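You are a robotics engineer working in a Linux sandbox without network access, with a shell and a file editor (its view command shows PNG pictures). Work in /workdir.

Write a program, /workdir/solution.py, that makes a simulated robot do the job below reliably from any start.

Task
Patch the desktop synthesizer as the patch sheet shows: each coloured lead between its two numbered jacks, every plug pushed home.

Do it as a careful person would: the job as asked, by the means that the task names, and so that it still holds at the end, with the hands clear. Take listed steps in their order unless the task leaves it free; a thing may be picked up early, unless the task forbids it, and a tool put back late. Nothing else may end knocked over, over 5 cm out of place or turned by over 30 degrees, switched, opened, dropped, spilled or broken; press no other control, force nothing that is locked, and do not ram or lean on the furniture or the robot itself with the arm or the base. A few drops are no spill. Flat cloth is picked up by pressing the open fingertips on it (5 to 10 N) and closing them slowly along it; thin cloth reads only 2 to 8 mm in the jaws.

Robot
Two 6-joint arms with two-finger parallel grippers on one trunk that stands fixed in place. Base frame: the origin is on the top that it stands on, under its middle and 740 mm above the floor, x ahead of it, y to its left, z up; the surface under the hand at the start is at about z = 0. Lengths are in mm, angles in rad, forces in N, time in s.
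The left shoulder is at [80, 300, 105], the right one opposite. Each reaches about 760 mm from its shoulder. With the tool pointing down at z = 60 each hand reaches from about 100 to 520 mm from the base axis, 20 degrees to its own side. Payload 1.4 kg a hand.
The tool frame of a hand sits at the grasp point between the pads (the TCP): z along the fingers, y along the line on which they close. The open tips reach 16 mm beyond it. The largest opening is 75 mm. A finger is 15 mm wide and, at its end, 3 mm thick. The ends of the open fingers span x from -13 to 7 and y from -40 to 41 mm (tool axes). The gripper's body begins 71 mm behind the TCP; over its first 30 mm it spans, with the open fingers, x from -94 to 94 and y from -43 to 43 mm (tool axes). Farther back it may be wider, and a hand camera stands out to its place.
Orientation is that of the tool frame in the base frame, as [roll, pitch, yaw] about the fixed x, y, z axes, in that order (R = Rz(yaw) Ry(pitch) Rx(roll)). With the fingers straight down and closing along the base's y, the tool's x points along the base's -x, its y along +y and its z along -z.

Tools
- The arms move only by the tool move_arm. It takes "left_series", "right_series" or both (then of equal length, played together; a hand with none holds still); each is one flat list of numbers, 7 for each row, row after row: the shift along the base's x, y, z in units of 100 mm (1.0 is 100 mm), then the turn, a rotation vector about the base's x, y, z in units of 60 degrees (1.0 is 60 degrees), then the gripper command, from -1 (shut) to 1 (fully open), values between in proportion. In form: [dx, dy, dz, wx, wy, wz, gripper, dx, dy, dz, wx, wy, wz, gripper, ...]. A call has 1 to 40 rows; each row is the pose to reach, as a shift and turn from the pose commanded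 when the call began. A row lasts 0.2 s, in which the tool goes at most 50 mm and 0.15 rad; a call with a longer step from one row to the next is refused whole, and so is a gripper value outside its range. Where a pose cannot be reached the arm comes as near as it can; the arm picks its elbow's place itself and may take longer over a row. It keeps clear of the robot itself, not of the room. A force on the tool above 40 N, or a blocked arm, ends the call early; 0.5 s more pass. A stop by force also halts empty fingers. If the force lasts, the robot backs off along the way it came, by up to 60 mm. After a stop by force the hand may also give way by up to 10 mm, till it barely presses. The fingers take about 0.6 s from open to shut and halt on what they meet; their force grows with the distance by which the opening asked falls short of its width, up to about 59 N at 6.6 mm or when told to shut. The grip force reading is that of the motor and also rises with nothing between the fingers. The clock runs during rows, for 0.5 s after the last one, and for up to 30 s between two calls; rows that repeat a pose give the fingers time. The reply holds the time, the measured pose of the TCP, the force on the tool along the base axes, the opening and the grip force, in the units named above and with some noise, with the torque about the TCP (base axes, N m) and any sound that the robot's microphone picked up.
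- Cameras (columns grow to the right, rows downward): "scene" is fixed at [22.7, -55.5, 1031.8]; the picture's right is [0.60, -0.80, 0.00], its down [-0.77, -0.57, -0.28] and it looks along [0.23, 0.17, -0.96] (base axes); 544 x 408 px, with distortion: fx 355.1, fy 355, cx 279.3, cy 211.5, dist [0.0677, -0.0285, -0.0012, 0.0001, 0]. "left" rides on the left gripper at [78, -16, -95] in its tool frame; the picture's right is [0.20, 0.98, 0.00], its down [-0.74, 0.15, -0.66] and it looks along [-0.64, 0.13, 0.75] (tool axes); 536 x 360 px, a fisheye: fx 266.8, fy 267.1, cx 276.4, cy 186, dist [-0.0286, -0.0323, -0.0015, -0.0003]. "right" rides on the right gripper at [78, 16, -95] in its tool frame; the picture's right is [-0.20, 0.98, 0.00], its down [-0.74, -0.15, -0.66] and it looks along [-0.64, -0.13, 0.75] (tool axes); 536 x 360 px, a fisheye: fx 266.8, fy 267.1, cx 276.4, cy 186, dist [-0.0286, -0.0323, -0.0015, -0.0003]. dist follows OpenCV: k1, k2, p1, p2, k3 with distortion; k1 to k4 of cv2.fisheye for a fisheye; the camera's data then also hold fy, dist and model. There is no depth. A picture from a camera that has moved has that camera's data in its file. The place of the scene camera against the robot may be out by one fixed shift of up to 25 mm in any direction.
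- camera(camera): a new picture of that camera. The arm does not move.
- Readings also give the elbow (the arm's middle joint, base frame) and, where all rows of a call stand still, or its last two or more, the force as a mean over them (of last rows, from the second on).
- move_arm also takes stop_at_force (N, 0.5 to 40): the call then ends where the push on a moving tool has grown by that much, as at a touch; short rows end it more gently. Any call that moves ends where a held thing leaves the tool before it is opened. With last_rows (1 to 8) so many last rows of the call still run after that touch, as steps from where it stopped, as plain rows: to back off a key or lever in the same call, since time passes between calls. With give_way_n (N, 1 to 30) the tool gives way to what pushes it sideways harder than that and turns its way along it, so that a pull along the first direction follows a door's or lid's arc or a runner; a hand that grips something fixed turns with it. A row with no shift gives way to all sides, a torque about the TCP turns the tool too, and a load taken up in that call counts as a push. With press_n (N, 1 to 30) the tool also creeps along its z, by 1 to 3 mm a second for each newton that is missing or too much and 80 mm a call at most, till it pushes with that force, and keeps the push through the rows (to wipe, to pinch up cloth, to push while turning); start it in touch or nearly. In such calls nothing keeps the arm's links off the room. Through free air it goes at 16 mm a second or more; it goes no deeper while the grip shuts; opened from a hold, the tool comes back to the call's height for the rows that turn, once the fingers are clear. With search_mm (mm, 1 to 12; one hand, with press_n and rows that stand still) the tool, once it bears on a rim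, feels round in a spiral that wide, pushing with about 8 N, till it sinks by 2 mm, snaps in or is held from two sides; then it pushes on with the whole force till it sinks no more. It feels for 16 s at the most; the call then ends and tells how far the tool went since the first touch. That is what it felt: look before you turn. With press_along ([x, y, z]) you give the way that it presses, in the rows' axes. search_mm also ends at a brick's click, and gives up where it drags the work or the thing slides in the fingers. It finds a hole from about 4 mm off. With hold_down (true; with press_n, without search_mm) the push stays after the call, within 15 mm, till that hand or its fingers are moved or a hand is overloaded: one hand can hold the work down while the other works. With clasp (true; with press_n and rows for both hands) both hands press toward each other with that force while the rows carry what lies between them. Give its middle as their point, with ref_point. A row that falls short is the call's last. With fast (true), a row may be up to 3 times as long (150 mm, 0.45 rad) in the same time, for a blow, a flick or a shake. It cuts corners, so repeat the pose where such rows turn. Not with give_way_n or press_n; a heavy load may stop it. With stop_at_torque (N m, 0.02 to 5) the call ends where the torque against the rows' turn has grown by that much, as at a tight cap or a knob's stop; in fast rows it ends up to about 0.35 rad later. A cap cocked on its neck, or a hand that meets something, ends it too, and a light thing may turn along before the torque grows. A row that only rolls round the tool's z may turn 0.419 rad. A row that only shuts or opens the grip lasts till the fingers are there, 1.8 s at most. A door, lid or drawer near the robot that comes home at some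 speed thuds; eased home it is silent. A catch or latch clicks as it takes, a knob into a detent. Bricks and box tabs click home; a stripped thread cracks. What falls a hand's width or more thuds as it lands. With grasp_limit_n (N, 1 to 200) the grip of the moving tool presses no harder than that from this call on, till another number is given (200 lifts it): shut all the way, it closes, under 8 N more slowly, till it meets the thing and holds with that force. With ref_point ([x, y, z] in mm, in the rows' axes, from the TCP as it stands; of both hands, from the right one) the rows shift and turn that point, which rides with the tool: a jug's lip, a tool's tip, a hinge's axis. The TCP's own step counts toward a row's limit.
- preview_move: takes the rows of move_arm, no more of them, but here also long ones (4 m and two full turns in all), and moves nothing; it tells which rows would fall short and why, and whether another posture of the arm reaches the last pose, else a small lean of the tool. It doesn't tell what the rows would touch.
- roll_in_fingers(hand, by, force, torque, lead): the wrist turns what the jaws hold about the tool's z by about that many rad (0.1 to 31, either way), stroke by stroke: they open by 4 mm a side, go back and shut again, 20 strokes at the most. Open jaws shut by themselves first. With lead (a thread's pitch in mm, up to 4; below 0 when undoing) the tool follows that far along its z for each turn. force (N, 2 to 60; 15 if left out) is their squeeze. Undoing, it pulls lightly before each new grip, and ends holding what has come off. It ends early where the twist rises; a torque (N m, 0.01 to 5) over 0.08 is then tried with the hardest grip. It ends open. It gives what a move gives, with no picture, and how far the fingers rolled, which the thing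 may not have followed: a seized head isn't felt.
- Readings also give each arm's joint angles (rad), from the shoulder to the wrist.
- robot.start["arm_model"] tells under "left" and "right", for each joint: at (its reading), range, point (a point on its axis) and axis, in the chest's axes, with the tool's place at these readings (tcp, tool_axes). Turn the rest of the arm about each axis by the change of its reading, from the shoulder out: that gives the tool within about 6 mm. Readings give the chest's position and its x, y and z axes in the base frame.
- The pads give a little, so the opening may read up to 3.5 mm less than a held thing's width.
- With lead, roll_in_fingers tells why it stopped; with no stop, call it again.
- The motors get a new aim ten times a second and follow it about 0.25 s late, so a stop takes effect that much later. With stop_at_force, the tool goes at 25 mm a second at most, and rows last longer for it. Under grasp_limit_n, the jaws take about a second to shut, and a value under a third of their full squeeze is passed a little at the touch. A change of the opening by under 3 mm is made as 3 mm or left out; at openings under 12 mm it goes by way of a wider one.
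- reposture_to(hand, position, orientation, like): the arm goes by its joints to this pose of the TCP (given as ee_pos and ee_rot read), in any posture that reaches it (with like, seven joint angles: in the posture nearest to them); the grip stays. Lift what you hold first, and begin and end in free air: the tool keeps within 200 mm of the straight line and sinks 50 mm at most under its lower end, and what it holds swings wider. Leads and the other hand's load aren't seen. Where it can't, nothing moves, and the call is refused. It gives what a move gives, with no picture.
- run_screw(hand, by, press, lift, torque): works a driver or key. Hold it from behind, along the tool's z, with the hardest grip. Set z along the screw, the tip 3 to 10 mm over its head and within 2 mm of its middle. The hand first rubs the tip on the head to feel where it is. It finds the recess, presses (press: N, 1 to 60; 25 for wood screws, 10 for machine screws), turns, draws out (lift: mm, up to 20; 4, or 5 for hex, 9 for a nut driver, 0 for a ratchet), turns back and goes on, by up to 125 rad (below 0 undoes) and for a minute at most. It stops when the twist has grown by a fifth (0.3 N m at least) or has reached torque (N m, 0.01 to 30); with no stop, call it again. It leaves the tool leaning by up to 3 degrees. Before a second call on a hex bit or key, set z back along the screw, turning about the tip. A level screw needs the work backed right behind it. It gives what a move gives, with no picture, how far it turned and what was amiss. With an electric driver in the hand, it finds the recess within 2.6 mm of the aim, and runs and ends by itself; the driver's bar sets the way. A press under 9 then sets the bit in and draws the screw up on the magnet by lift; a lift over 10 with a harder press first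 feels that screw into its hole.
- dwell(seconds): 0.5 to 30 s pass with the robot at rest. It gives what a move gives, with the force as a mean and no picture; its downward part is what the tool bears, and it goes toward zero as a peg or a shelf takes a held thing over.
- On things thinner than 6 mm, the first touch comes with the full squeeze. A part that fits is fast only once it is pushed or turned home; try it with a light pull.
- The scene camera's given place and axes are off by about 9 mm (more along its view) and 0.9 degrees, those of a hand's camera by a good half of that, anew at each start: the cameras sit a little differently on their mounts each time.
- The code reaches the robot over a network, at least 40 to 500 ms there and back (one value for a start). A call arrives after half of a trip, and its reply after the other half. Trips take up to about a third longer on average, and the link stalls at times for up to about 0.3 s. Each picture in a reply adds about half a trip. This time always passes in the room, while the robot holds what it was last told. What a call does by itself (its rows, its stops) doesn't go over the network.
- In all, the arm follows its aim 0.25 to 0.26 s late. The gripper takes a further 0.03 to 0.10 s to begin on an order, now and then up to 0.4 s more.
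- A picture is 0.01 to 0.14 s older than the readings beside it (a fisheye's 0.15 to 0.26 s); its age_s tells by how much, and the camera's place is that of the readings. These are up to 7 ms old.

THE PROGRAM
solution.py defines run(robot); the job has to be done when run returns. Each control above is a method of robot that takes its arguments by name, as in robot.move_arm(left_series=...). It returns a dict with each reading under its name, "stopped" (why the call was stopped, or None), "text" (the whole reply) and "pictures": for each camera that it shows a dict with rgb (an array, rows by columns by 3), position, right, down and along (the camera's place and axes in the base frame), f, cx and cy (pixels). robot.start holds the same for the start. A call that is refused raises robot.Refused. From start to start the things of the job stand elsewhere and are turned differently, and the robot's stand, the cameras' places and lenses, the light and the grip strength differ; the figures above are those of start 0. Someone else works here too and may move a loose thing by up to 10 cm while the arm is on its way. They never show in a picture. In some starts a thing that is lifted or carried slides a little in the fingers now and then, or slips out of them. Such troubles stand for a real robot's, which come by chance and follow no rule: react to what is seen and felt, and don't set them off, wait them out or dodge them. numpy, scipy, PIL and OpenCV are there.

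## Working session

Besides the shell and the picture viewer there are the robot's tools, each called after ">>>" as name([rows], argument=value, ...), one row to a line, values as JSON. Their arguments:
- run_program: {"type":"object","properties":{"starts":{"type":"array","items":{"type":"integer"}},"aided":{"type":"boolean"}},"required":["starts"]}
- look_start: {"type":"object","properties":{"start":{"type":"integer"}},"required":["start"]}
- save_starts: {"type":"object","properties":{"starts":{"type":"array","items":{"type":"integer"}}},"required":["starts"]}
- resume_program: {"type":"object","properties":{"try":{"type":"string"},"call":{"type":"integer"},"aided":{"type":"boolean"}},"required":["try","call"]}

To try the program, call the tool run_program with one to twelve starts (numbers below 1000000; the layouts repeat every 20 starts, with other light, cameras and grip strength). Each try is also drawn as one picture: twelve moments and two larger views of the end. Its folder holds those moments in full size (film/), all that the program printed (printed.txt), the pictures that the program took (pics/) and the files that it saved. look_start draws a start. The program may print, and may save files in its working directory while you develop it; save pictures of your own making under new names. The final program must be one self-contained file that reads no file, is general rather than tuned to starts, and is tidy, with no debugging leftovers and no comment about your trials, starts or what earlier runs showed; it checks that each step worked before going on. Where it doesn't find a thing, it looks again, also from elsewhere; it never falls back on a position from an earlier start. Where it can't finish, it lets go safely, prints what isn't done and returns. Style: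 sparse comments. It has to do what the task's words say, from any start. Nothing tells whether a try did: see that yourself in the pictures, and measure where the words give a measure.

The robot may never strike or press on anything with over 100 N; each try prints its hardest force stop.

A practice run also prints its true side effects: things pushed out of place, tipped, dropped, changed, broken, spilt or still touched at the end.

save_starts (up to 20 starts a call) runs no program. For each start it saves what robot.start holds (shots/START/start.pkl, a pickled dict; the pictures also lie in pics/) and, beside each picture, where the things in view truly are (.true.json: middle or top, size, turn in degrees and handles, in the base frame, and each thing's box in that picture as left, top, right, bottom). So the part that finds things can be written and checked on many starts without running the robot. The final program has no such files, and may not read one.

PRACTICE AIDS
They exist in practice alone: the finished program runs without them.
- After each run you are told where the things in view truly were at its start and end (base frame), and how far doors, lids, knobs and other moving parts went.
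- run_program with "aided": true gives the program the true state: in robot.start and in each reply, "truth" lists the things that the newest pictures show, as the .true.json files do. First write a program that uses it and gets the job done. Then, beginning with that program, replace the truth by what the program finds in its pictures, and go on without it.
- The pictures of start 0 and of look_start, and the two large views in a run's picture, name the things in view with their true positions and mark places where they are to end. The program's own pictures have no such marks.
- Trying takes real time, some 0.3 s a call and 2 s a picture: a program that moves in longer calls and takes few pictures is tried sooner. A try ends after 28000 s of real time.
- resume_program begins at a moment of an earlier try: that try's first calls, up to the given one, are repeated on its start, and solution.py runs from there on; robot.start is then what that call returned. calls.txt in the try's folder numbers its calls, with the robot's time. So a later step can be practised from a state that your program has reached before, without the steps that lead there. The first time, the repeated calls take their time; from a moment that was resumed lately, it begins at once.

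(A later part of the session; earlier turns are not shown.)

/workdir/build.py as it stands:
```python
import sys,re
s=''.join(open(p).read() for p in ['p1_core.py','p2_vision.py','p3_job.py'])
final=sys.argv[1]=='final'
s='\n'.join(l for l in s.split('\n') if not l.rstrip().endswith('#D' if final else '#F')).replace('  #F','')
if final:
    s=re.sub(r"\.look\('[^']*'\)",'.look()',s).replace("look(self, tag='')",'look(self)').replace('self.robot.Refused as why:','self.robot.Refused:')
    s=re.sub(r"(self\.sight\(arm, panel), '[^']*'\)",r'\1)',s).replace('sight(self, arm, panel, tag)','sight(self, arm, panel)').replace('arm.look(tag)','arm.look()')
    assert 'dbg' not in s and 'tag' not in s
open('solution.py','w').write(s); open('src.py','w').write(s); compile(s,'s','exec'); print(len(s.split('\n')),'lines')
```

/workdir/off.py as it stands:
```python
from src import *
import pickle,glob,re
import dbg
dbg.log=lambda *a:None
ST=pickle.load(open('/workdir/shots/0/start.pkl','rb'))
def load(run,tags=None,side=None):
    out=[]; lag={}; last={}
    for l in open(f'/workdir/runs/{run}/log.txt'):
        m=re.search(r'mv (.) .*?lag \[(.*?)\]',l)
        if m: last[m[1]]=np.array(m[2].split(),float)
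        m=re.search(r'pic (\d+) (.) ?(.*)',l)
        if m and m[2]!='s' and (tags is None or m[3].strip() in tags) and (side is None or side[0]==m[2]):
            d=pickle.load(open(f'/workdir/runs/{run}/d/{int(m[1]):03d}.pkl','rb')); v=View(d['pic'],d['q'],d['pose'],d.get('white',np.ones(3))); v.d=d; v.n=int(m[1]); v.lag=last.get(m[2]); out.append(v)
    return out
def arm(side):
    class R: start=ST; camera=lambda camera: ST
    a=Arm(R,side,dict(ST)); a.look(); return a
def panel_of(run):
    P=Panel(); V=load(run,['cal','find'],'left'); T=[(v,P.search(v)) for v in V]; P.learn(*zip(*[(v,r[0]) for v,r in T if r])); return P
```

```bash
cd /workdir && sed -n 1,420p p3_job.py
```

```text
def aimed(point, yaw, tilt, distance):
    """The tool pointing at `point` from `distance` away."""
    rotation = pointing(yaw, tilt)
    return frame(rotation, point - distance * rotation[:, 2])


def placed(rotation, part, point):
    """The tool turned by `rotation`, with its point `part` at `point`."""
    return frame(rotation, point - rotation @ part)


def slanted(angle, reach, grip=PAD):
    """A plug in the fingers at this angle to them, with its barrel's face this far from the point `grip`."""
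    axis = np.array([np.sin(angle), 0, np.cos(angle)])
    return Plug(grip + reach * axis, axis)


def upright(panel, yaw, tilt):
    """Like `pointing`, but reckoned from the panel's normal as the camera sees it."""
    return turn(np.cross(UP, panel[:3, 2])) @ pointing(yaw, tilt)


def facing(pose):
    """The heading of a hand whose fingers point more or less down."""
    return heading(pose[:3, 1]) - 90 * DEG


def hand_shell(arm, opening):
    """Points on the outside of the fingers and of the camera, in the tool's frame."""
    points = [[78 + x, y - 16 * arm.outward, z] for x in (-15, 0, 15) for y in (-15, 0, 15) for z in (-92, -125)]
    for up in np.arange(0, 91, 6):
        thickness = min(35, max(3 + 0.2 * up, 0.5 * up - 4.5))
        for x in np.arange(7, -min(94, 8 + 0.95 * up) - 1, -7.5):
            points += [[x, side * (opening / 2 + thickness), 16 - up] for side in (-1, 1)]
    return np.array(points)


def over_panel(points):
    """Whether points in the panel's frame lie within its outline."""
    return (points[..., 0] > FRONT) & (points[..., 0] < BACK) & (np.abs(points[..., 1]) < CHEEK)


class Load:
    """A plug in the fingers, in the tool's frame."""

    def __init__(self, arm, colour, guess):
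        self.arm, self.colour, self.guess, self.plug = arm, colour, guess, guess
        self.views, self.distance = [], None

    @property
    def slant(self):
        return np.arctan2(self.plug.axis[0], self.plug.axis[2])

    @property
    def reach(self):
        return (self.plug.front - PAD) @ self.plug.axis

    @property
    def grip(self):
        return self.plug.at(-self.reach)

    @property
    def ball(self):
        """The middle of the pin's round end.  A touch tells its distance from the camera better than sight."""
        ball, eye = self.plug.at(PIN - PIN_RADIUS), self.arm.mount[:3, 3]
        return ball if self.distance is None else eye + self.distance * unit(ball - eye)

    def touched(self, distance):
        """Take the tip's distance from the camera, as a touch has told it."""
        self.distance = distance
        axis = unit(self.ball - self.grip)
        self.guess = self.plug = Plug(self.ball - (PIN - PIN_RADIUS) * axis, axis)
        dbg.log('   touched slant', float(self.slant / DEG), 'reach', float(self.reach))  #D
        if not (-10 * DEG < self.slant < 86 * DEG and 4 < self.reach < 36):
            raise Setback('the plug sits badly in the fingers')

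    def see(self, view):
        """Refine the plug's pose, or find it anew if it has moved in the fingers.  Returns how well it shows."""
        if not 10 < self.arm.width < 16:
            raise Setback('the plug slipped out')
        view, across = view.placed(self.arm.mount), np.array([0, 1.0, 0])

        def trust(plug, doubt):
            return plug_scores([view], plug.front[None], plug.axis[None], self.colour, HELD, 1.5, doubt)[1][0]

        if trust(self.plug, 0) > 0.6 * trust(self.plug, 1):
            self.views = self.views[-2:] + [view]
            self.plug = fit_plug(self.views, self.guess, across, np.array([3, 1, 1.2, 1.2, 1.2]), self.colour, HELD)
        if trust(self.plug, 1) < 0.75:
            guesses = [self.plug] + [slanted(angle * DEG, 19) for angle in (20, 50, 80, 110)]
            fits = [fit_plug([view], guess, across, np.array([5, 1.2, 3, 9, 2]), self.colour, HELD) for guess in guesses]
            best = max(fits, key=lambda plug: plug.score + 0.15 * (plug is fits[0]))
            dbg.log('   moved?', float(trust(self.plug, 1)), [round(float(plug.score), 2) for plug in fits])  #D
            if best.score > max(trust(self.plug, 0.9) + 0.2, 0.7):
                self.guess, self.plug, self.views, self.distance = best, best, [view], None
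        dbg.log('   held', 'slant', float(self.slant / DEG), 'side', float(self.plug.axis[1] / DEG), 'reach', float(self.reach), 'grip', self.grip, 'clear', float(trust(self.plug, 0)), 'trust', float(trust(self.plug, 1)))  #D
        return trust(self.plug, 0.9)


class Patcher:
    OPENING, LIGHT_GRIP = 26.0, 2.5

    def __init__(self, robot):
        self.robot, readings = robot, dict(robot.start)
        self.arms = [Arm(robot, side, readings) for side in ('left', 'right')]
        self.panel = Panel()
        self.patch, self.home = None, set()
        self.busy, self.load, self.spots, self.phantoms = None, None, {}, []

    # Getting to know the desk

    def overview(self, arm):
        """A view in which the panel is found beyond doubt, and what `Panel.search` made of it."""
        for x, y in ((275, 90), (275, 180), (250, 0), (330, 60), (220, 120), (330, 200)):
            point = np.array([x, arm.outward * y, PANEL_HEIGHT])
            arm.move(aimed(point, -arm.outward * 20 * DEG, (25 if self.home else 15) * DEG, 150 if self.home else 135))
            view = arm.look('find')
            result = self.panel.search(view)
            if result:
                rings = result[1][result[1] < len(JACKS)]
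                if len(rings) >= 10 and {0, 7} <= set(rings % 8) or self.panel.numbers_agree(view, result[0]) >= 4:
                    return view, result
        raise Setback('the synthesizer is not in sight')

    def survey(self, arm):
        """Calibrate an arm on the panel.  Returns whether enough views agreed."""
        arm.opening, side = 75, arm.outward
        view, result = self.overview(arm)
        views, results, mount = [view], [result], arm.given_mount
        guess = frame(turn([0, 0, heading(result[0][:3, 0])]), np.r_[result[0][:2, 3], PANEL_HEIGHT])

        def fit(tips=None):
            sightings = [(self.panel.places(found), pixels) for _, found, pixels in results]
            return calibrate(arm, views, sightings, guess, mount, tips)

        fit()
        for y, yaw, tilt, distance in ((70, 0, 10, 90), (120, -40, 5, 80), (80, -65, 25, 90), (20, -30, 38, 90),
                                       (120, 25, 20, 80), (140, -10, -8, 50)):
            goal = aimed(into(arm.panel, [0, side * y, 0]), side * yaw * DEG, tilt * DEG, distance)
            if arm.solve(goal) is not None and arm.move(goal):
                view = arm.look('cal')
                result = self.panel.search(view, arm.panel)
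                if result:
                    views.append(view)
                    results.append(result)
                    fit()
        tips = fingertip_pixels(views, mount)
        dbg.mark(views[-1], tips if tips is not None else np.zeros((0, 2)), (255, 0, 255), pix=True)  #D
        if fit(tips) > 1.0 or len(views) < 4:
            return False
        arm.white = arm.white * paper_tint(views, arm.panel)
        if len(self.panel.marks) == len(JACKS):
            tracked = [(view, self.panel.track(view, arm.panel)) for view in views]
            self.panel.learn(*zip(*[(view, result[0]) for view, result in tracked if result]))
        return True

    def read_patch(self, arm):
        for yaw, tilt, distance in ((-20, 62, 170), (-35, 68, 140), (-8, 55, 190), (-25, 72, 110)):
            goal = aimed(into(arm.panel, [BACK + 150, 0, 110]), arm.outward * yaw * DEG, tilt * DEG, distance)
            if self.patch is None and arm.solve(goal) is not None and arm.move(goal):
                self.patch = read_sheet(arm.look('sheet'), arm.panel)
        dbg.log('patch', self.patch)  #D

    def locate(self, arm, view, least=4):
        """The panel's pose in this view, or None; the arm's own idea of it follows."""
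        result = self.panel.track(view, arm.panel, least=least)
        if result:
            self.adopt(arm, result)
        return result and result[0]

    def adopt(self, arm, result):
        pose, middle = result[0], self.panel.places(result[1]).mean(0)
        arm.panel = placed(turn([0, 0, heading(pose[:3, 0])]), middle, into(pose, middle))

    def relocate(self, arm):
        arm.rise(170)
        self.adopt(arm, self.overview(arm)[1])

    def sight(self, arm, panel, tag):
        """A new view from close to the last one, and the panel's pose as far as this view corrects it."""
        view = arm.look(tag)
        result = self.panel.track(view, panel, slack=0.6, least=1)
        return view, result[0] if result else panel

    def overlook(self, arm, x, y):
        """A pose from which the camera looks down on this place, given in the panel's frame."""
        point = into(arm.panel, [x, y, MAT + BARREL_RADIUS])
        distances = (135, 145, 150, 150) if abs(y) > CHEEK + 50 else (175, 175, 190, 200)
        for tilt, distance in zip((3, 12, 25, 38), distances):
            for share in (0, 0.6, 1):
                goal = aimed(point, share * arm.bearing(point), tilt * DEG, distance)
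                if arm.solve(goal) is not None:
                    return goal
        return None

    def park(self, arm):
        arm.opening = self.OPENING
        goal = self.overlook(arm, -45, arm.outward * (370 if self.home else 300))
        if goal is not None:
            self.travel(arm, goal)

    def before_panel(self, arm, y, height):
        """A list with a pose in front of the panel, where no leads stand; empty if the arm cannot take it."""
        for x in (FRONT - 30, FRONT - 10, FRONT + 10):
            point = into(arm.panel, [x, y, 80])
            pose = arm.raised(frame(pointing(0.3 * arm.bearing(point), 10 * DEG), point), height - 80)
            if arm.reaches(pose):
                return [pose]
        return []

    def travel(self, arm, goal):
        """With the empty hand to `goal`; to and from the panel by way of its front corner, above the cords."""
        here, there = out_of(arm.panel, [arm.pose[:3, 3], goal[:3, 3]])[:, 1]
        crossing = self.home and (abs(here) < CHEEK) != (abs(there) < CHEEK)
        return arm.move(*self.before_panel(arm, arm.outward * (CHEEK + 25), 170) if crossing else [], goal)

    def sort_leads(self):
        """Pairs of an arm and a colour that lies on its side.

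        Leads for the back row come first, since the cords of front plugs arch over it; then those that lie nearest.
        """
        found = {}
        for arm in self.arms:
            view = arm.look('mat')
            for colour in self.patch:
                plugs = [plug for plug in self.loose_plugs(arm, view, colour) if plug.middle[2] < PANEL_HEIGHT - 10][:2]
                if plugs:
                    distance = np.mean([abs(out_of(arm.panel, plug.middle)[1]) for plug in plugs])
                    found.setdefault(colour, []).append((sum(plug.score for plug in plugs), distance, arm.side, arm))
        leads = []
        for colour, jacks in self.patch.items():
            nearer = self.arms[int(sum(JACKS[jack][1] for jack in jacks) < 0)]
            _, distance, _, arm = max(found.get(colour, [(0, np.inf, '', nearer)]))
            leads.append((-sum(JACKS[jack][0] > 0 for jack in jacks), distance, colour, arm))
        dbg.log('leads', [(int(min(d, 999)), c, a.side) for _, d, c, a in sorted(leads)])  #D
        return [(arm, colour) for *_, colour, arm in sorted(leads)]

    def room(self, arm, points, plug_height=45):
        """How far these points keep from the synthesizer, its knobs and the plugs that stand in it."""
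        boxes = [([FRONT, -CHEEK, -80], [BACK, CHEEK, 0]), ([58, -160, 0], [80, 160, 18])]
        boxes += [(JACKS[jack] - [7, 7, 0], JACKS[jack] + [7, 7, plug_height]) for jack in self.panel.filled]
        low, high = np.array(boxes, float).transpose(1, 0, 2)
        local = out_of(arm.panel, points)[:, None]
        beyond = np.maximum(low - local, local - high)
        return np.min(np.linalg.norm(np.maximum(beyond, 0), axis=-1) + np.minimum(beyond.max(-1), 0))

    # Finding and picking up a plug

    def anchors(self, colour, but=None):
        """The jacks in which this lead already stands."""
        return [jack for jack in self.patch[colour] if jack in self.panel.filled and jack != but]

    def ground(self, arm, points):
        """Height of the mats beside the synthesizer, or of the desk before it."""
        return np.where(np.abs(out_of(arm.panel, points)[..., 1]) > CHEEK, PANEL_HEIGHT + MAT, 0)

    def loose_plugs(self, arm, view, colour):
        def floor(points):
            raised = view.eye + (points - view.eye) * (view.eye[2] - PANEL_HEIGHT - 7) / (view.eye[2] - points[..., 2:])
            grazing = np.linalg.norm((points - view.eye)[..., :2], axis=-1) > 1.5 * (view.eye[2] - points[..., 2])
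            useless = grazing | (out_of(arm.panel, points)[..., 0] > BACK + 100)
            return np.where(useless, np.nan, np.where(over_panel(out_of(arm.panel, raised)), PANEL_HEIGHT, self.ground(arm, points)))

        known = [into(arm.panel, JACKS[jack] + BARREL / 2 * UP) for jack in self.panel.filled] + self.phantoms
        plugs = []
        for plug in spot_plugs(view, colour, floor):
            on_panel = over_panel(out_of(arm.panel, plug.middle))
            taken = any(np.linalg.norm(np.cross(place - view.eye, unit(plug.middle - view.eye))) < 11 for place in known)
            if plug.score > 0.45: dbg.log('   plug', colour, out_of(arm.panel, plug.middle), int(heading(-plug.axis) / DEG), int(-plug.axis[2] / DEG), float(plug.score), 'taken' * taken)  #D
            if plug.score > (0.86 if on_panel else 0.7) and not taken:
                plugs.append((on_panel, plug))
        return [plug for _, plug in sorted(plugs, key=lambda pair: pair[0])]

    def find(self, arm, colour):
        """A loose plug and the eye that saw it; of two, the one nearer the synthesizer."""
        arm.opening = self.OPENING
        places = [(-45, 300), (-30, 400), (-70, 200), (-30, 90), (60, 300), (-90, -20), (-20, -110)]
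        for index, (x, y) in enumerate(places):
            goal = self.overlook(arm, x, arm.outward * y)
            if goal is None or not self.travel(arm, goal):
                continue
            view = arm.look('seek')
            if self.locate(arm, view) is None and index == 0:
                self.relocate(arm)
                self.park(arm)
                view = arm.look('seek')
            plugs = self.loose_plugs(arm, view, colour)[:2 - len(self.anchors(colour))]
            if plugs:
                alike = [plug for plug in plugs
                         if abs(plug.middle[2] - plugs[0].middle[2]) < 20 and plug.score > plugs[0].score - 0.25]
                return view.eye, min(alike, key=lambda plug: abs(out_of(arm.panel, plug.middle)[1]))
        raise Missing('its plug was not found')

    def grasp_pose(self, arm, plug, back):
        """A pose that takes the plug at a handy slant and keeps clear of the synthesizer, and the way out of it."""
        yaw, dip, shell = heading(-plug.axis), -np.arcsin(plug.axis[2]), hand_shell(arm, self.OPENING)
        options = []
        for tilt in np.arange(-25, 31, 4) * DEG:
            slant = (tilt - dip) / DEG + 90
            for roll in np.arange(-36, 37, 4):
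                rolled = turn(roll * DEG * plug.axis)
                pose = placed(rolled @ pointing(yaw, tilt), PAD, plug.at(-back))
                squeeze = max(0, 6 - self.room(arm, into(pose, shell)))
                cost = ((slant - 60) / 14) ** 2 + (max(0, slant - 74) / 6) ** 2 + (roll / 13) ** 2 + (squeeze / 2) ** 2
                options.append((cost, pose, rolled @ UP))
                dbg.LAST[id(pose)] = slant, roll, squeeze  #D
        for _, pose, out in sorted(options, key=lambda option: option[0])[:120]:
            if arm.reaches(shifted(pose, 38 * out), pose):
                dbg.log('   grasp', np.array(dbg.LAST[id(pose)]))  #D
                return pose, out
        raise Setback('its plug lies out of reach')

    def refind(self, arm, colour, plug, floor):
        """A closer look at a plug that was seen before.  Returns the view and the plug."""
        view = arm.look('near')
        seen = fit_plug([view], plug, np.cross(UP, plug.axis), np.array([4, 4, 5, 5, 5]), colour, floor=floor)
        if seen.score < 0.75:
            others = self.loose_plugs(arm, view, colour)
            others = [other for other in others if np.linalg.norm(other.middle - plug.middle) < 45]
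            seen = max([seen] + others, key=lambda other: other.score)
        return view, seen

    def approach(self, arm, colour, eye, plug, back):
        """Come close above a plug, with a look from aside on the way to see how it dips.  Returns its pose."""
        place = out_of(arm.panel, plug.middle)
        floor = PANEL_HEIGHT if over_panel(place) and place[2] > 0 else self.ground(arm, plug.middle)
        grasp, out = self.grasp_pose(arm, plug, back)
        near, sightings = shifted(grasp, 38 * out), [(eye, plug)]
        aside = unit(np.cross(UP, plug.axis))
        aside *= np.sign(aside @ arm.panel[:3, 1] * place[1] * (CHEEK + 130 - abs(place[1])))
        beside = arm.raised(shifted(near, 75 * aside), 22)
        if arm.solve(beside) is not None and arm.move(beside):
            view, seen = self.refind(arm, colour, plug, floor)
            if seen.score > 0.75:
                sightings, plug = [(view.eye, seen)], seen
        arm.go(near)
        view, seen = self.refind(arm, colour, plug, floor)
        if seen.score < 0.55:
            self.phantoms.append(plug.middle)
            raise Setback('its plug is not where it seemed')
        axis = common_axis([pair for pair in sightings if pair[1].axis @ seen.axis > 0.8] + [(view.eye, seen)])
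        dbg.log('   near', seen.middle, int(heading(-axis) / DEG), int(-axis[2] / DEG), float(seen.score), int(-seen.axis[2] / DEG))  #D
        # Once the other end stands in its jack, the cord tips the plug onto its pin.
        dip = -np.arcsin(axis[2])
        dip = max(dip + 2.5 * DEG, 6 * DEG) if self.anchors(colour) else dip * (dip > 6.5 * DEG)
        axis = np.cos(dip) * level(heading(axis)) - np.sin(dip) * UP
        self.locate(arm, view)
        return Plug(rested(view.eye, seen.middle[None], axis[None], floor)[0] + BARREL / 2 * axis, axis)

    def pick(self, arm, colour, back):
        """Take a plug `back` from its barrel's face."""
        eye, plug = self.find(arm, colour)
        dbg.log('PICK', colour, dbg.JACK, out_of(arm.panel, plug.middle), int(heading(-plug.axis) / DEG), int(-plug.axis[2] / DEG))  #D
        plug = self.spots[colour] = self.approach(arm, colour, eye, plug, back)
        flat = plug.axis[2] > -np.sin(13 * DEG)
        grasp, out = self.grasp_pose(arm, plug, back)
        arm.go(shifted(grasp, 18 * out), straight=True, pace=15)
        arm.move(shifted(grasp, (-9 if flat else -5) * out), straight=True, pace=8, free=False)
        arm.grip(0, rows=4, grasp_limit_n=200)
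        dbg.log('   shut', arm.pose[:3, 3] - grasp[:3, 3], arm.width)  #D
        if not 10 < arm.width < 15.5:
            raise Setback('the grasp missed')
        held = plug.moved(np.linalg.inv(arm.pose))
        grip = PAD - UP * (0 if flat else np.clip(PAD[2] - held.at(-back)[2], 0, 8))
        slant = np.arctan2(held.axis[0], held.axis[2])
        self.load = Load(arm, colour, slanted(slant, (held.front - grip) @ held.axis, grip))
        arm.go(arm.raised(shifted(arm.pose, 15 * out), 25), straight=True, pace=25, free=False)
        if self.load.see(arm.look('held')) < 0.4:
            raise Setback('the fingers hold something else')

    def resting_pose(self, arm, load):
        """The hand with its plug lying beside the synthesizer, the cord running straight out behind; or None."""
        anchors = self.anchors(load.colour)
        x, y, _ = out_of(arm.panel, self.spots[load.colour].middle)
        x, y, yaw = np.clip(x, -60, 25), arm.outward * max(arm.outward * y, CHEEK + 75), 0.0
        if anchors:
            y = arm.outward * max(arm.outward * JACKS[anchors[0]][1] + 190, CHEEK + 75)
            x, yaw = -55, heading(JACKS[anchors[0]] + [110, 0, 0] - [-55, y, 0])
        tilt = np.clip(load.slant - 85 * DEG, -28 * DEG, 15 * DEG)
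        for share in (1, 0.6, 0):
            rotation = pointing(heading(arm.panel[:3, 0]) + share * yaw, tilt)
            lowest = min((rotation @ load.ball)[2] - PIN_RADIUS, (rotation @ load.grip)[2] - BARREL_RADIUS)
            rest = frame(rotation, into(arm.panel, [x, y, MAT - lowest]))
            if arm.solve(rest) is not None and arm.solve(shifted(rest, 30 * UP)) is not None:
                return rest
        return None

    def let_go(self, arm):
        """Put a held plug back beside the synthesizer, and lift the open hand clear."""
        load, self.load = self.load, None
        with suppress(Setback):
            rest = self.resting_pose(arm, load) if load is not None and 10 < arm.width < 16 else None
            if rest is not None:
                arm.rise(160)
                arm.go(arm.raised(rest, 120), shifted(rest, 30 * UP), pace=25)
                arm.move(rest, straight=True, pace=10, free=False)
        arm.grip(self.OPENING, grasp_limit_n=200)
        with suppress(Setback):
            arm.rise(150)

    # Plugging in

    def stance(self, arm, jack, ball, slant):
        """A heading for the hand at this jack, its tilt when the tip lands and its tilt when the plug stands upright.

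        The hand heads a little outward and stays well tilted, so that the cord need not wrap round a finger.
        """
        hole, shell = into(arm.panel, JACKS[jack]), hand_shell(arm, 20)
        sight_line = np.linspace(arm.mount[:3, 3], ball, 16)[:-2]
        options = []
        for yaw in np.arange(-80, 81, 8) * DEG:
            for last in np.minimum(np.array([15, 22, 29, 36]), max(slant / DEG - 8, 8)) * DEG:
                push = placed(pointing(yaw, last), PAD, hole + 18 * UP)
                for first in np.clip(slant - np.array([28, 34, 22]) * DEG, last, 44 * DEG):
                    landing = placed(pointing(yaw, first), ball, hole)
                    room = min(self.room(arm, into(pose, shell)) for pose in (landing, push))
                    sight = self.room(arm, into(landing, sight_line), 80)
                    cost = ((yaw - arm.outward * 16 * DEG) / (25 * DEG)) ** 2 + (max(0, 6 - room) / 2) ** 2
                    cost += (max(0, 7 - sight) / 6) ** 2 + abs(slant - 28 * DEG - first) / (12 * DEG)
                    cost += abs(last - 29 * DEG) / (8 * DEG)
```

```bash
cd /workdir && sed -n 420,864p p3_job.py
```

```text
                    cost += abs(last - 29 * DEG) / (8 * DEG)
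                    options.append((cost, yaw, first, last, landing, push))
        for _, yaw, first, last, landing, push in sorted(options, key=lambda option: option[0]):
            poses = shifted(landing, 25 * UP), shifted(landing, -5 * UP), shifted(push, 35 * UP), shifted(push, -6 * UP)
            if arm.reaches(*poses, push=22, margin=5 * DEG):
                dbg.log('stance', np.degrees([yaw, first, last]), float(_))  #D
                return yaw, first, last
        raise Setback('the jack is out of reach')

    def touchdown(self, arm, q, ball, panel):
        """How far the shoulder must turn to bring the tip to the panel, where it lands, and the shoulder's lever."""
        drop = 0.0
        for _ in range(3):
            there = q + drop * np.eye(6)[1]
            point = into(arm.pose_at(there), ball)
            lever = -arm.chain.jacobian(there + arm.offsets, point)[:3, 1] @ panel[:3, 2]
            drop += (out_of(panel, point)[2] - PIN_RADIUS) / lever
        return drop, out_of(panel, into(arm.pose_at(q + drop * np.eye(6)[1]), ball)), lever

    def lower(self, arm, ball, panel, beyond):
        """Lower the shoulder as far as would take the tip `beyond` the panel.  Returns its turn for one millimetre."""
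        drop, _, lever = self.touchdown(arm, arm.q, ball, panel)
        shoulder = np.eye(6)[1] / lever
        arm.follow(list(arm.q + np.outer(np.linspace(0.3, 1, 4) * (drop * lever + beyond), shoulder)), free=False)
        return shoulder

    def line_up(self, arm, ball, panel, target):
        """Trim the wrist till lowering the shoulder alone would land the tip on the target."""
        trims = np.eye(6)[3:5] * 0.01
        for _ in range(7):
            landing = self.touchdown(arm, arm.q, ball, panel)[1]
            miss = (target - landing)[:2]
            if np.linalg.norm(miss) < 0.6:
                break
            effects = np.array([(self.touchdown(arm, arm.q + trim, ball, panel)[1] - landing)[:2] for trim in trims])
            goal = arm.q + np.clip(np.linalg.solve(effects.T, miss), -10, 10) @ trims
            arm.follow([goal], hold=0, free=False)
            short = (goal - arm.q)[3:5]
            arm.strain[3:5] = np.clip(arm.strain[3:5] + 0.6 * short, -4 * DEG, 4 * DEG)
        dbg.log('   miss', miss, _, np.degrees(arm.strain[3:5]))  #D

    def way_out(self, arm):
        """A list with a pose to back out to, if the hand is low beside the cheek where loops may hang over it."""
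        x, y, z = out_of(arm.panel, arm.pose[:3, 3])
        shift = arm.panel[:3, :3] @ [min(-60 - x, -35), np.sign(y) * (CHEEK + 107) - y, 0]
        for share in (1, 0.7, 0.4) if CHEEK < abs(y) < CHEEK + 110 and z < 50 else ():
            pose = arm.raised(shifted(arm.pose, share * shift), 8)
            if arm.reaches(pose):
                return [pose]
        return []

    def carry(self, arm, load, jack, goal, shell):
        """Bring the plug to `goal` from the front, so that its own cord and all others stay behind the hand."""
        here, there, lift = out_of(arm.panel, arm.pose[:3, 3])[1], JACKS[jack][1], 95 if self.home else 70
        passing = any(arm.outward * (JACKS[other][1] - there) >= 0 for other in self.panel.filled)
        stops = [JACKS[other][1] for other in self.anchors(load.colour, jack)]
        way = self.way_out(arm) if passing else []
        start = way[0] if way else arm.pose
        way.append(arm.raised(start, max(lift + 55 - start[2, 3], 10)))
        for y in [arm.outward * (CHEEK + 25)] + stops if passing or stops else []:
            if (y - here) * (y - there) < 0:
                way += self.before_panel(arm, y, 120)
        low = goal
        for gap in (15, 30, 42, 55) if self.home else ():
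            pose = shifted(goal, -gap * level(facing(goal)))
            if self.room(arm, into(pose, shell), 60) < 5 or not arm.reaches(arm.raised(pose, lift), pose):
                break
            low = pose
        dbg.log('   carry', len(way), float(np.linalg.norm(low[:3, 3] - goal[:3, 3])))  #D
        arm.go(*way, arm.raised(low, lift), shifted(low, 5 * UP), goal)

    def present(self, arm, load, jack):
        """Carry the plug to the jack and look at it against the blank panel beside it.  Returns the panel's pose."""
        for _ in range(3):
            slant = load.slant
            if not 10 * DEG < slant < 95 * DEG or load.reach < 8 or load.grip[2] > 15 or abs(load.grip[0]) > 8:
                break
            yaw, tilt, _ = self.stance(arm, jack, load.ball, slant)
            rotation, shell = pointing(yaw, tilt), np.vstack([hand_shell(arm, 14), load.plug.at(np.arange(-45, 30, 7))])
            sight, inward = unit(rotation @ (arm.mount[:3, 3] - load.ball)), -np.sign(JACKS[jack][1])
            poses = [placed(rotation, load.ball, into(arm.panel, JACKS[jack] + [0, side * 19, 0]) + 16 * sight / sight[2])
                     for side in (inward, -inward)]
            points = np.vstack([shell, np.linspace(arm.mount[:3, 3], load.ball, 16)[:-2]])
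            show = max(poses, key=lambda pose: min(self.room(arm, into(shifted(pose, -10 * UP), points), 70), 8))
            self.carry(arm, load, jack, show, shell)
            view = arm.look('show')
            load.see(view)
            panel = self.locate(arm, view, least=2)
            if panel is None:
                self.relocate(arm)
            elif abs(load.slant - slant) < 15 * DEG:
                return panel
        raise Setback('the plug could not be brought to the jack')

    def gauge(self, arm, load, panel):
        """Touch the panel with the tip to learn just where in the hand it is.  Returns the panel's pose."""
        for beyond in (13, 22):
            self.lower(arm, load.ball, panel, beyond)
            if out_of(panel, into(arm.pose, load.ball))[2] > PIN_RADIUS + 5 - beyond:
                break
        view, panel = self.sight(arm, panel, 'gauge')
        eye, ball = out_of(panel, [view.eye, into(arm.pose, load.ball)])
        dbg.log('   gauge', ball, beyond); dbg.mark(view, [into(arm.pose, load.ball)], (255, 0, 0))  #D
        load.touched((eye[2] - 2.6) / unit(eye - ball)[2])
        return panel

    def land(self, arm, load, jack, yaw, tilt, panel):
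        """Set the pin's end into the jack's mouth.  Returns the panel's pose."""
        ahead, aside = level(yaw), level(yaw + 90 * DEG)
        target = 0.5 * ahead @ panel[:3, :3]
        for trial in range(5):
            hover = placed(pointing(yaw, tilt), load.ball, into(panel, JACKS[jack] + 10 * UP))
            height = out_of(panel, into(arm.pose, load.ball))[2]
            arm.go(shifted(arm.pose, (14 - height) * UP), shifted(hover, 5 * UP), hover, straight=True, pace=12, free=False)
            view, panel = self.sight(arm, panel, 'hover')
            load.see(view)
            self.line_up(arm, load.ball, panel, JACKS[jack] + target)
            shoulder = self.lower(arm, load.ball, panel, 8)
            dbg.log('   touch', out_of(panel, into(arm.pose, load.ball)) - JACKS[jack], arm.force)  #D
            # Rubbing to and fro drops the tip from the rim into the mouth.
            rubs = [(0, 0)] + [(2.3, 0)] * 2 + [(-2.3, 0)] * 2 + [(2.3, 1)] * 2 + [(-2.3, 1.5)] * 2 + [(0, 2), (0, 2.5)]
            ball = into(arm.pose, load.ball)
            arm.follow([arm.q + 1.5 * shoulder] * len(rubs), free=False,
                       loads=[(ball, side * aside - back * ahead - 3.5 * UP) for side, back in rubs])
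            view, panel = self.sight(arm, panel, 'land')
            eye, ball = out_of(panel, [view.eye, into(arm.pose, load.ball)]) - JACKS[jack]
            sight = unit(ball - eye)
            miss = np.linalg.norm(np.cross(eye + 1.3 * UP, sight))
            dbg.log('landed', load.colour, jack, ball, 'across', eye - (eye @ sight) * sight, float(miss)); dbg.mark(view, [into(panel, JACKS[jack]), into(arm.pose, load.ball)], (255, 0, 0))  #D
            if miss < 2.6 and ball[2] < 0.12 * trial - 0.45:
                return panel
            distance = (eye[2] - 2.6) / -sight[2]
            if np.linalg.norm((eye + distance * sight)[:2]) > 3.5 and (miss > 3 or ball[2] > 0):
                load.touched(distance)
            target = np.clip(target - 0.5 * ball * [1, 1, 0], -4, 4)
        raise Setback("the pin did not find the jack's mouth")

    def swing_upright(self, arm, grip, jack, goal, lead, panel):
        """With the tip in the jack's mouth, let the plug turn in a light grip while the hand turns to `goal`."""
        hole, normal, start = into(panel, JACKS[jack]), panel[:3, 2], arm.pose
        lever = into(start, grip) - hole
        arm.grip(0, rows=1, grasp_limit_n=self.LIGHT_GRIP)
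        path, loads = [arm.q], []
        for part in np.linspace(0.1, 1, 10):
            way = unit((1 - part) * unit(lever) + part * normal)
            point = hole + np.linalg.norm(lever) * way
            rotation = turn(part * turn_vector(goal @ start[:3, :3].T)) @ start[:3, :3]
            path.append(arm.nearest(placed(rotation, grip, point), path[-1]))
            loads.append((point, lead - np.interp(part, [0.4, 1], [5.5, 3.2]) * way))
        arm.strain /= 2
        arm.follow(path[1:], free=False, loads=loads)

    def sink(self, arm, load, jack, lead, panel):
        """Steer the lightly held plug upright till it drops into the jack.

        Returns how proud it stands (None if it has come out) and the panel's pose.
        """
        yaw, tilt, stalls = facing(arm.pose), np.arccos(-arm.pose[2, 2]), 0
        ahead, aside = level(yaw), level(yaw + 90 * DEG)
        for step in range(7):
            view, panel = self.sight(arm, panel, 'arc')
            hole, normal = into(panel, JACKS[jack]), panel[:3, 2]
            height = (into(arm.pose, load.grip) - hole) @ normal
            astray = into(arm.pose, load.grip) - hole - height * normal
            proud = standing_height(view, panel, jack, load.colour, height - load.reach + 3)
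            dbg.log('   arc', np.array([astray @ ahead, astray @ aside, height]), 'proud', proud, 'lead', float(lead @ ahead))  #D
            if proud is None or arm.width < 10 or abs(astray @ ahead - 2) > 22 or abs(astray @ aside) > 6 or proud < height - 31:
                return None, panel
            stalls += proud < 26
            if proud < SUNK or step == 6 or stalls > 3:
                break
            eye = out_of(panel, view.eye) - JACKS[jack]
            lean = min(1.5 * (proud - 23.5) * np.hypot(*eye[:2]) / (eye[2] - proud), 20)
            # Tilting the hand along eases the turn that the plug has to make in the fingers.
            tilt = min(tilt + 0.7 * max(lean, 0) * DEG, 44 * DEG)
            if astray @ ahead < -6:
                lean = astray @ ahead + 2
            lead = lead - 0.09 * lean * ahead - 0.15 * (astray @ aside) * aside
            lead = lead * min(1, 2.6 / np.linalg.norm(lead))
            drop, press = (4, 4) if proud < 26 else (1, 3)
            point = hole + (height - drop) * normal
            arm.follow([arm.nearest(placed(upright(panel, yaw, tilt), load.grip, point), arm.q)] * 3, free=False,
                       loads=[(point, lead + shake * aside - press * normal) for shake in (1, -1, 0)])
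        return proud, panel

    def push(self, arm, grip, jack, panel, forces):
        """Grip firmly and push down the jack's axis, harder and harder, till the plug snaps home."""
        hole, normal, pad, start = into(panel, JACKS[jack]), panel[:3, 2], into(arm.pose, grip), arm.pose[:3, :3]
        excess = np.arccos(-start[2, 2]) - 34 * DEG
        steeper = [placed(turn(part * excess * start[:, 1]) @ start, grip, pad) for part in (0.4, 0.8, 1)]
        if excess > 3 * DEG and max(forces) > 20 and arm.solve(steeper[-1], 12 * DEG) is not None:
            arm.follow([arm.nearest(pose, arm.q) for pose in steeper], free=False, hold=0, loads=[(pad, -2 * normal)] * 3)
        arm.grip(0, rows=1, grasp_limit_n=30)
        rotation = arm.pose[:3, :3]
        for force in forces:
            if arm.snapped or arm.width < 10 or arm.force[2] > 31:
                break
            pad = out_of(panel, into(arm.pose, grip)) - JACKS[jack]
            astray = pad * [1, 1, 0] * max(0, 1 - 5 / np.hypot(*pad[:2]))
            point = into(panel, JACKS[jack] + astray + max(pad[2] - 7, 8) * UP)
            wiggle = [3 * UP, 0 * UP, 0 * UP] if force < 20 else [2.5 * level(way * DEG) for way in (0, 90, 180, 270)] + [0 * UP]
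            if not arm.follow([arm.nearest(placed(rotation, grip, point), arm.q)] * len(wiggle), free=False, hold=0,
                              loads=[(point, extra - force * normal) for extra in wiggle]):
                break
            dbg.log('   push', force, into(arm.pose, grip) - hole, arm.force)  #D
        arm.relax()

    def drive_home(self, arm, load, jack, lead, panel):
        """Bring a lightly held plug from the jack's mouth home.  Returns how proud it stands, or None."""
        arm.snapped, stood = False, jack in self.panel.filled
        for pushes in range(3):
            proud, panel = self.sink(arm, load, jack, lead, panel)
            # A new plug that seems deep in before any push has slid off the jack.
            if proud is None or proud < (-5 if stood or pushes else 13):
                return None
            if proud > 27 or (proud < SEATED and stood and pushes):
                return proud
            # A hard push would wedge a pin that is not yet in line with the bore.
            self.push(arm, load.grip, jack, panel, (7, 13, 18, 23, 28) if proud < SUNK else (7, 13, 17))
            if arm.snapped:
                proud = standing_height(*self.sight(arm, panel, 'let'), jack, load.colour, 0)
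                dbg.log('   seated', proud)  #D
                return proud if proud is not None and proud < 7 else 0
            arm.grip(0, rows=1, grasp_limit_n=self.LIGHT_GRIP)
        return max(proud, SEATED)

    def insert(self, arm, load, jack):
        """Returns how proud the plug stands in the jack, or None."""
        panel = self.gauge(arm, load, self.present(arm, load, jack))
        yaw, first, last = self.stance(arm, jack, load.ball, load.slant)
        panel = self.land(arm, load, jack, yaw, first, panel)
        self.swing_upright(arm, load.grip, jack, upright(panel, yaw, last), -level(yaw), panel)
        return self.drive_home(arm, load, jack, -level(yaw), panel)

    def press_again(self, arm, colour, jack):
        """Take a standing plug afresh near its top and push it.  Returns how proud it stands, or None."""
        yaw, _, tilt = self.stance(arm, jack, slanted(31 * DEG, 20).at(PIN), 31 * DEG)
        goal = pointing(yaw, tilt)
        above = placed(goal, PAD, into(arm.panel, JACKS[jack] + 62 * UP) - 22 * level(yaw))
        arm.opening, arm.snapped = self.OPENING, False
        arm.rise(170)
        for pose in self.before_panel(arm, JACKS[jack][1], 150):
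            self.travel(arm, pose)
        arm.go(arm.raised(shifted(above, -45 * level(yaw)), 45), above, pace=25)
        view = arm.look('proud')
        panel = self.locate(arm, view, least=2)
        if panel is None:
            self.relocate(arm)
            raise Setback('the synthesizer has moved')
        proud = standing_height(view, panel, jack, colour, 8)
        dbg.log('   again', proud)  #D
        if proud is None or proud < SEATED:
            return proud
        barrel = JACKS[jack] + (min(proud, 23) + 22) * UP
        arm.go(placed(goal, PAD, into(panel, barrel) + 1.8 * max(proud - 23, 0) * level(yaw)), straight=True, pace=12)
        arm.grip(0, rows=4, grasp_limit_n=self.LIGHT_GRIP)
        self.load = Load(arm, colour, slanted(tilt, 22))
        return self.drive_home(arm, self.load, jack, -0.3 * level(yaw), panel)

    def draw_out(self, arm):
        """Lift a plug that would not go in.  Returns whether it came along in the fingers."""
        arm.grip(0, rows=1, grasp_limit_n=200)
        start = arm.pose
        arm.move(shifted(start, 35 * UP), straight=True, pace=12, free=False)
        if arm.pose[2, 3] < start[2, 3] + 15 or arm.width < 10:
            arm.relax()
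            return False
        self.load = Load(arm, self.load.colour, slanted(np.arccos(-start[2, 2]) + 5 * DEG, self.load.reach - 2))
        return True

    def retreat(self, arm):
        """Lift the open hand off a plug and out to the front.  Where a cord has caught on it, slacken and turn."""
        start, back = arm.pose, -level(facing(arm.pose))
        out = self.before_panel(arm, out_of(arm.panel, start[:3, 3])[1], 160)
        arm.move(shifted(start, 30 * UP + 12 * back), straight=True, pace=25, free=False)
        for twist in np.array([0, 55, -55, 90, -90]) * DEG:
            turned = frame(turn(twist * UP) @ pointing(facing(start), 15 * DEG) if twist else start[:3, :3], start[:3, 3])
            slack, high = arm.raised(shifted(turned, 25 * back), 55), arm.raised(shifted(turned, 45 * back), 95)
            if twist and not arm.reaches(slack, high):
                continue
            if twist:
                arm.move(slack, free=False)
            arm.move(high, straight=True, pace=25, free=False)
            if out and not arm.snagged:
                arm.move(*out, free=False)
            if not arm.snagged:
                return
            dbg.log('SNAG', int(twist / DEG), arm.force); arm.look('snag'); dbg.scene(self.robot, 'snag')  #D
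            arm.move(arm.raised(shifted(start, 25 * back), 55), free=False)

    def connect(self, arm, colour, jack, trial):
        """One try at a jack, from wherever the last one left off."""
        if self.load is None and jack in self.panel.filled:
            proud = self.press_again(arm, colour, jack)
        else:
            if self.load is None:
                self.pick(arm, colour, (20, 17, 23)[trial % 3])
            proud = self.insert(arm, self.load, jack)
        # A plug that stops just short of home has caught a cord under its barrel.
        wrong = proud is None or proud > SUNK or SEATED <= proud < 7
        if wrong and self.load and arm.width > 10 and self.draw_out(arm):
            self.panel.filled.pop(jack, None)
            dbg.say('SETBACK', colour, jack, 'the plug was drawn out')  #D
            print(f'Setback with the {colour} lead at jack {jack}: the plug would not go in')  #F
            return
        # A plug that the fingers slid off may well stand in the jack; the next try will look.
        if proud is None and jack in self.panel.filled:
            del self.panel.filled[jack]
        else:
            self.panel.filled[jack] = colour
        if proud is not None and proud < SEATED:
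            self.home.add(jack)
        self.load = None
        arm.grip(self.OPENING, grasp_limit_n=200)
        self.retreat(arm)
        dbg.log('IN', colour, jack, jack in self.home)  #D

    def turn_to(self, arm):
        """Make room for this arm."""
        if self.busy not in (None, arm):
            self.park(self.busy)
        self.busy = arm

    def persist(self, arm, colour, jack):
        """Try a jack till its plug is home; the other arm helps to look for a plug that this one cannot find."""
        self.phantoms, seekers = [], [arm, self.arms[arm.outward > 0]]
        dbg.JACK = jack  #D
        place = into(arm.panel, JACKS[jack])
        nearest = min(self.arms, key=lambda other: np.linalg.norm(place - other.chain.points[0]) - 100 * (other is arm))
        for trial in range(6):
            if dbg.over(): raise Setback('cap')  #D
            try:
                if self.load is None:
                    self.turn_to(nearest if jack in self.panel.filled else seekers[0])
                self.connect(self.busy, colour, jack, trial)
            except Exception as why:
                dbg.trace(why, Setback); dbg.say('SETBACK', colour, jack, why); dbg.scene(self.robot, 'setback')  #D
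                print(f'Setback with the {colour} lead at jack {jack}: {why}')  #F
                self.let_go(self.busy)
                if isinstance(why, Missing):
                    seekers.pop(0)
            if jack in self.home or not seekers:
                break
        if self.load is not None:
            self.let_go(self.busy)

    def readings(self, arm, y):
        """From the front at `y`: how proud the plugs stand whose feet show, and which of the jacks seem empty."""
        for _ in range(2):
            if not any(self.travel(arm, pose) for pose in self.before_panel(arm, y, 150)):
                break
            view = arm.look('inspect')
            panel = self.locate(arm, view)
            if panel is None:
                self.relocate(arm)
                continue
            heights, empty, image = {}, set(), self.panel.flat(view, panel)[0]
            for jack, colour in self.panel.filled.items():
                if abs(JACKS[jack][1] - y) < 140:
                    low, high = (standing_height(view, panel, jack, colour, expected) for expected in (0, SUNK))
                    if low is not None and high is not None and abs(high - low) < 2:
                        heights[jack] = low
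                    elif self.panel.match(image, JACKS[jack], self.panel.ring) > 0.86:
                        empty.add(jack)
            return heights, empty
        return {}, set()

    def inspect(self):
        """Look at all plugs, and strike off those that may not be home after all."""
        seen = []
        for arm in self.arms[::self.busy.outward]:
            self.turn_to(arm)
            seen += [self.readings(arm, arm.outward * y) for y in (150, 65)]
        dbg.log('INSPECT', {jack: [float(h[jack]) for h, _ in seen if jack in h] for jack in self.panel.filled}, [e for _, e in seen])  #D
        popped = any(arm.popped for arm in self.arms)
        for jack, colour in self.panel.filled.items():
            heights = [heights[jack] for heights, _ in seen if jack in heights]
            # From here the far row and the white plugs seem a little prouder than they are.
            limit = SEATED + (1.5 if JACKS[jack][0] > 0 or colour == 'white' else 0.5)
            if heights:
                doubtful = min(heights) > limit or (popped and max(heights) > 8)
            else:
                doubtful = popped or any(jack in empty for _, empty in seen)
            if doubtful:
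                self.home.discard(jack)
        for arm in self.arms:
            arm.popped = False

    def missing(self, colour):
        return [jack for jack in self.patch[colour] if jack not in self.home]

    def patch_lead(self, arm, colour):
        """Plug in the nearer end first, or the front one where the lead runs askew; so the loop leans backward."""
        first, second = (JACKS[jack] for jack in self.patch[colour])
        skew = first[1] != second[1]
        for jack in sorted(self.missing(colour), key=lambda jack: skew * JACKS[jack][0] - arm.outward * JACKS[jack][1]):
            self.persist(arm, colour, jack)
        dbg.scene(self.robot, colour)  #D

    def work(self):
        for arm in self.arms:
            arm.move(aimed(np.array([275, arm.outward * 320, 20]), 0, 10 * DEG, 150))
        for arm in self.arms:
            if not any(self.survey(arm) for _ in range(3)):
                raise Setback('the views of the panel do not agree')
            self.read_patch(arm)
            self.park(arm)
        if self.patch is None:
            raise Setback('the patch sheet could not be read')
        leads, rounds = self.sort_leads(), dict.fromkeys(self.patch, 0)

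        def due():
            return [(arm, colour) for arm, colour in leads if self.missing(colour) and rounds[colour] < 3]

        while due():
            arm, colour = due()[0]
            rounds[colour] += 1
            self.patch_lead(arm, colour)
            if not due() or any(arm.popped for arm in self.arms):
                with suppress(Setback):
                    self.inspect()

    def clear_hands(self):
        if self.load is not None:
            self.let_go(self.busy)
        if self.busy is not None:
            with suppress(Setback):
                self.park(self.busy)
        for arm in self.arms:
            with suppress(Setback):
                arm.rise(230)
        dbg.scene(self.robot, 'end')  #D


def run(robot):
    patcher = Patcher(robot)
    try:
        patcher.work()
    except (Setback, robot.Refused) as why:
        print('Not done:', why)
    finally:
        patcher.clear_hands()
    for colour in patcher.patch or ():
        for jack in patcher.missing(colour):
            print(f'Not done: the {colour} lead is not home in jack {jack}')
```

```bash
cd /workdir && cat /tmp/geo.py; cat dbg.py
```

```text
import sys,time; sys.path.insert(0,'/workdir')
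from off import *
class R:
    start=ST; camera=lambda camera: ST
    preview_move=staticmethod(lambda **k: dict(text=''))
TR=[]
def command(self,aims,**o):
    q=aims[-1]; TR.extend([self.pose_at(a)[:3,3] for a in aims]); a=np.zeros(7); a[JOINTS]=q; self.readings[self.side+'_joint angles']=a; self.aim=q; self.aim_known=True; return True
Arm.command=command; Arm.anchor=lambda s:None
P=Patcher(R); [a.look() for a in P.arms]; P.patch=dict(r=[1,2],o=[7,14],g=[5,10],p=[3,15],w=[8,16],b=[12,13],y=[9,11])
G=[]; dbg.log=lambda *a:G.append(a)
for a in P.arms: a.play*=0
seq=[(0,1,'r'),(0,2,'r'),(1,14,'o'),(1,7,'o'),(0,10,'g'),(0,5,'g'),(1,15,'p'),(1,3,'p'),(1,8,'w'),(1,16,'w'),(0,12,'b'),(0,13,'b'),(0,9,'y'),(0,11,'y')]
for c in ((270,0),(320,100),(270,100),(270,-100),(320,-50)):
    P.panel.filled={}; P.home=set(); out=''; t=time.time()
    for a in P.arms: a.panel=frame(np.eye(3),[*c,50])
    for k,j,col in seq:
        a=P.arms[k]; P.park(a); a.move(frame(pointing(0,-20*DEG),into(a.panel,[0,a.outward*300,15])))
        L=Load(a,col,slanted(67*DEG,19)); G.clear()
        a.look=lambda t:None; L.see=lambda v:1; P.locate=lambda *a,**k:np.eye(4)
        try:
            P.present(a,L,j); g=[x for x in G if 'carry' in x[0]][0]; s=[x for x in G if 'stance' in x[0]][0][1]
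            out+=f' {j}:{s[0]:.0f}/{s[2]:.0f}c{g[1]}/{g[2]:.0f}'
            a.move(placed(pointing(s[0]*DEG,s[2]*DEG),PAD,into(a.panel,JACKS[j]+20*UP))); P.panel.filled[j]=col; P.home.add(j); P.retreat(a); e=out_of(a.panel,a.pose[:3,3]); out+='' if e[0]<-90 and e[2]>150 else f'(exit {e[0]:.0f},{e[2]:.0f})'
        except Setback as e: out+=f' {j}:!!{e}'
    print(c,out,'%.1fs'%(time.time()-t))
    print('   ',[[out_of(a.panel,p[:3,3]).round().astype(int).tolist()+[int(np.degrees(np.arccos(-p[2,2])))] for p in P.before_panel(a,a.outward*y,h)] for a in P.arms for y,h in((213,170),(213,120),(150,150))])
import numpy as np, pickle, cv2, os, time
np.set_printoptions(precision=1,suppress=True,linewidth=200)
N=[0]; CALL=[0]; T=[0.]; ON=os.path.basename(os.getcwd())!='workdir'; LAST={}
def fmt(a): return ' '.join(f'{x:.2f}' if isinstance(x,(float,np.floating)) else str(x) for x in a)
def log(*a):
    s=f'[{T[0]:.1f}] '+fmt(a)
    if ON: open('log.txt','a').write(s+'\n')
    else: print(s)
FAILS=[0]; CAP=(8,1450)
JACK=0
VARIANT=0
def over(): return FAILS[0]>=CAP[0] or T[0]>CAP[1]
def say(*a): log(*a); print(f'[{T[0]:.0f}]',fmt(a)[:70]); FAILS[0]+=a[0]=='SETBACK'
def move(arm,r):
    T[0]=r['t']
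    extra=[l for l in r['text'].split('\n') if not any(l.startswith(k) for k in ('t:','left_','right_','chest','left joints','right joints'))]
    log('   mv',arm.side[0],arm.pose[:3,3],'lag',np.degrees(arm.aim-arm.q),'F',arm.force,'w',arm.width,*extra)
def truth(r):
    t=r.get('truth') or []; t=t['things'] if isinstance(t,dict) else t
    return [(x['name'].split()[0],x['centre'],x.get('tilt'),x.get('yaw')) for x in t if 'plug' in x['name']]
def picture(arm,view,pic,tag,reply={}):
    view.n=N[0]; N[0]+=1; log('   pic',view.n,arm.side[0],tag)
    if ON:
        os.makedirs('d',exist_ok=True)
        pickle.dump(dict(pic=pic,q=view.q,pose=view.pose,side=arm.side,tag=tag,tool=arm.pose,mount=arm.mount,offsets=arm.offsets,panel=arm.panel,white=arm.white,t=T[0],truth=truth(reply),width=arm.width),open(f'd/{view.n:03d}.pkl','wb'))
def mark(view,P,col=(0,255,0),pix=False):
    if ON: pickle.dump((view.n,np.asarray(P).reshape(-1,2) if pix else view.project(np.asarray(P,float).reshape(-1,3)),col),open('marks.pkl','ab'))
def dump(name,obj):
    if ON: pickle.dump(obj,open(name+'.pkl','wb'))
def scene(robot,tag=''):
    r=robot.camera(camera='scene'); n=N[0]; N[0]+=1; log('   pic',n,'s',tag)
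    pickle.dump(dict(pic=r['pictures']['scene'],side='scene',tag=tag,t=T[0]),open(f'd/{n:03d}.pkl','wb'))
    if r.get('truth'):
        t=r['truth']; t=t['things'] if isinstance(t,dict) else t
        log('   truth',[(x['name'][:3],x['centre'],x.get('tilt')) for x in t if 'plug' in x['name']])

def begin(robot):
    global VARIANT
    VARIANT=int(robot.start['pictures']['left']['rgb'][::7,::7].sum())%2; log('variant',VARIANT)
def trace(e,S):
    import traceback
    if not isinstance(e,S): log('TRACE',traceback.format_exc())
```

```bash
cd /workdir && python build.py dev && sed -e "s/into(a.panel,\[0,a.outward\*300,15\])/into(a.panel,dict(b=[24,225,0] if j==12 else [-53,240,0],g=[10,260,0],o=[10,-230,0]).get(col,[0,a.outward*300,15]))/" /tmp/geo.py > /tmp/geo2.py && time python /tmp/geo2.py
```

```text
1684 lines
(270, 0)  1:16/29c1/0 2:16/29c3/55 14:-16/29c1/55 7:-16/29c2/55 10:16/29c3/55 5:16/29c4/55 15:-16/29c2/55 3:-16/29c3/55 8:-16/29c1/55 16:-16/29c2/55 12:16/29c3/55 13:16/29c4/55 9:16/29c2/55 11:16/29c3/55 6.3s
    [[[-96, 213, 170, 24]], [[-96, 213, 120, 9]], [[-96, 150, 150, 14]], [[-96, -213, 170, 24]], [[-96, -213, 120, 9]], [[-96, -150, 150, 14]]]
(320, 100)  1:16/29c1/0 2:16/29c3/55 14:-16/29c1/55 7:-16/29c2/55 10:16/29c3/55 5:16/29c4/55 15:-16/29c2/55 3:8/36c3/55 8:-16/29c1/55 16:-16/29c2/55 12:16/29c3/55 13:16/29c4/55 9:16/29c2/55 11:16/29c3/55 6.7s
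    [[[-96, 213, 170, 19]], [[-96, 213, 120, 9]], [[-96, 150, 150, 14]], [[-96, -213, 170, 14]], [[-96, -213, 120, 10]], [[-96, -150, 150, 14]]]
(270, 100)  1:16/29c1/0 2:16/29c3/55 14:-16/29c1/42 7:-16/29c2/55 10:16/29c3/55 5:16/29c4/55 15:-16/29c3/55 3:16/29c4/55 8:-16/29c1/55 16:-16/29c2/55 12:16/29c3/55 13:16/29c4/55 9:16/29c2/55 11:16/29c3/55 6.3s
    [[[-96, 213, 170, 29]], [[-96, 213, 120, 14]], [[-96, 150, 150, 24]], [[-96, -213, 170, 18]], [[-96, -213, 120, 9]], [[-96, -150, 150, 13]]]
(270, -100)  1:16/29c1/0 2:16/29c4/55 14:-16/29c1/55 7:-16/29c2/55 10:16/29c3/55 5:8/29c4/55 15:-16/29c2/55 3:-16/29c3/55 8:-16/29c1/55 16:-16/29c2/55 12:16/29c3/0 13:8/29c4/55 9:16/29c2/55 11:16/29c4/55 5.3s
    [[[-96, 213, 170, 18]], [[-96, 213, 120, 9]], [[-96, 150, 150, 13]], [[-96, -213, 170, 29]], [[-96, -213, 120, 14]], [[-96, -150, 150, 24]]]
(320, -50)  1:16/29c1/0 2:16/29c4/55 14:-16/29c1/55 7:-16/29c2/55 10:16/29c3/55 5:16/29c4/55 15:-16/29c2/55 3:-16/29c3/55 8:-16/29c1/55 16:-16/29c2/55 12:16/29c3/55 13:16/29c4/55 9:16/29c2/55 11:16/29c3/55 5.2s
    [[[-96, 213, 170, 19]], [[-96, 213, 120, 9]], [[-96, 150, 150, 10]], [[-96, -213, 170, 19]], [[-96, -213, 120, 9]], [[-96, -150, 150, 14]]]
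real	0m30.961s
user	0m30.976s
sys	0m0.108s
```

```bash
cd /workdir && python build.py final
```

```text
1643 lines
```

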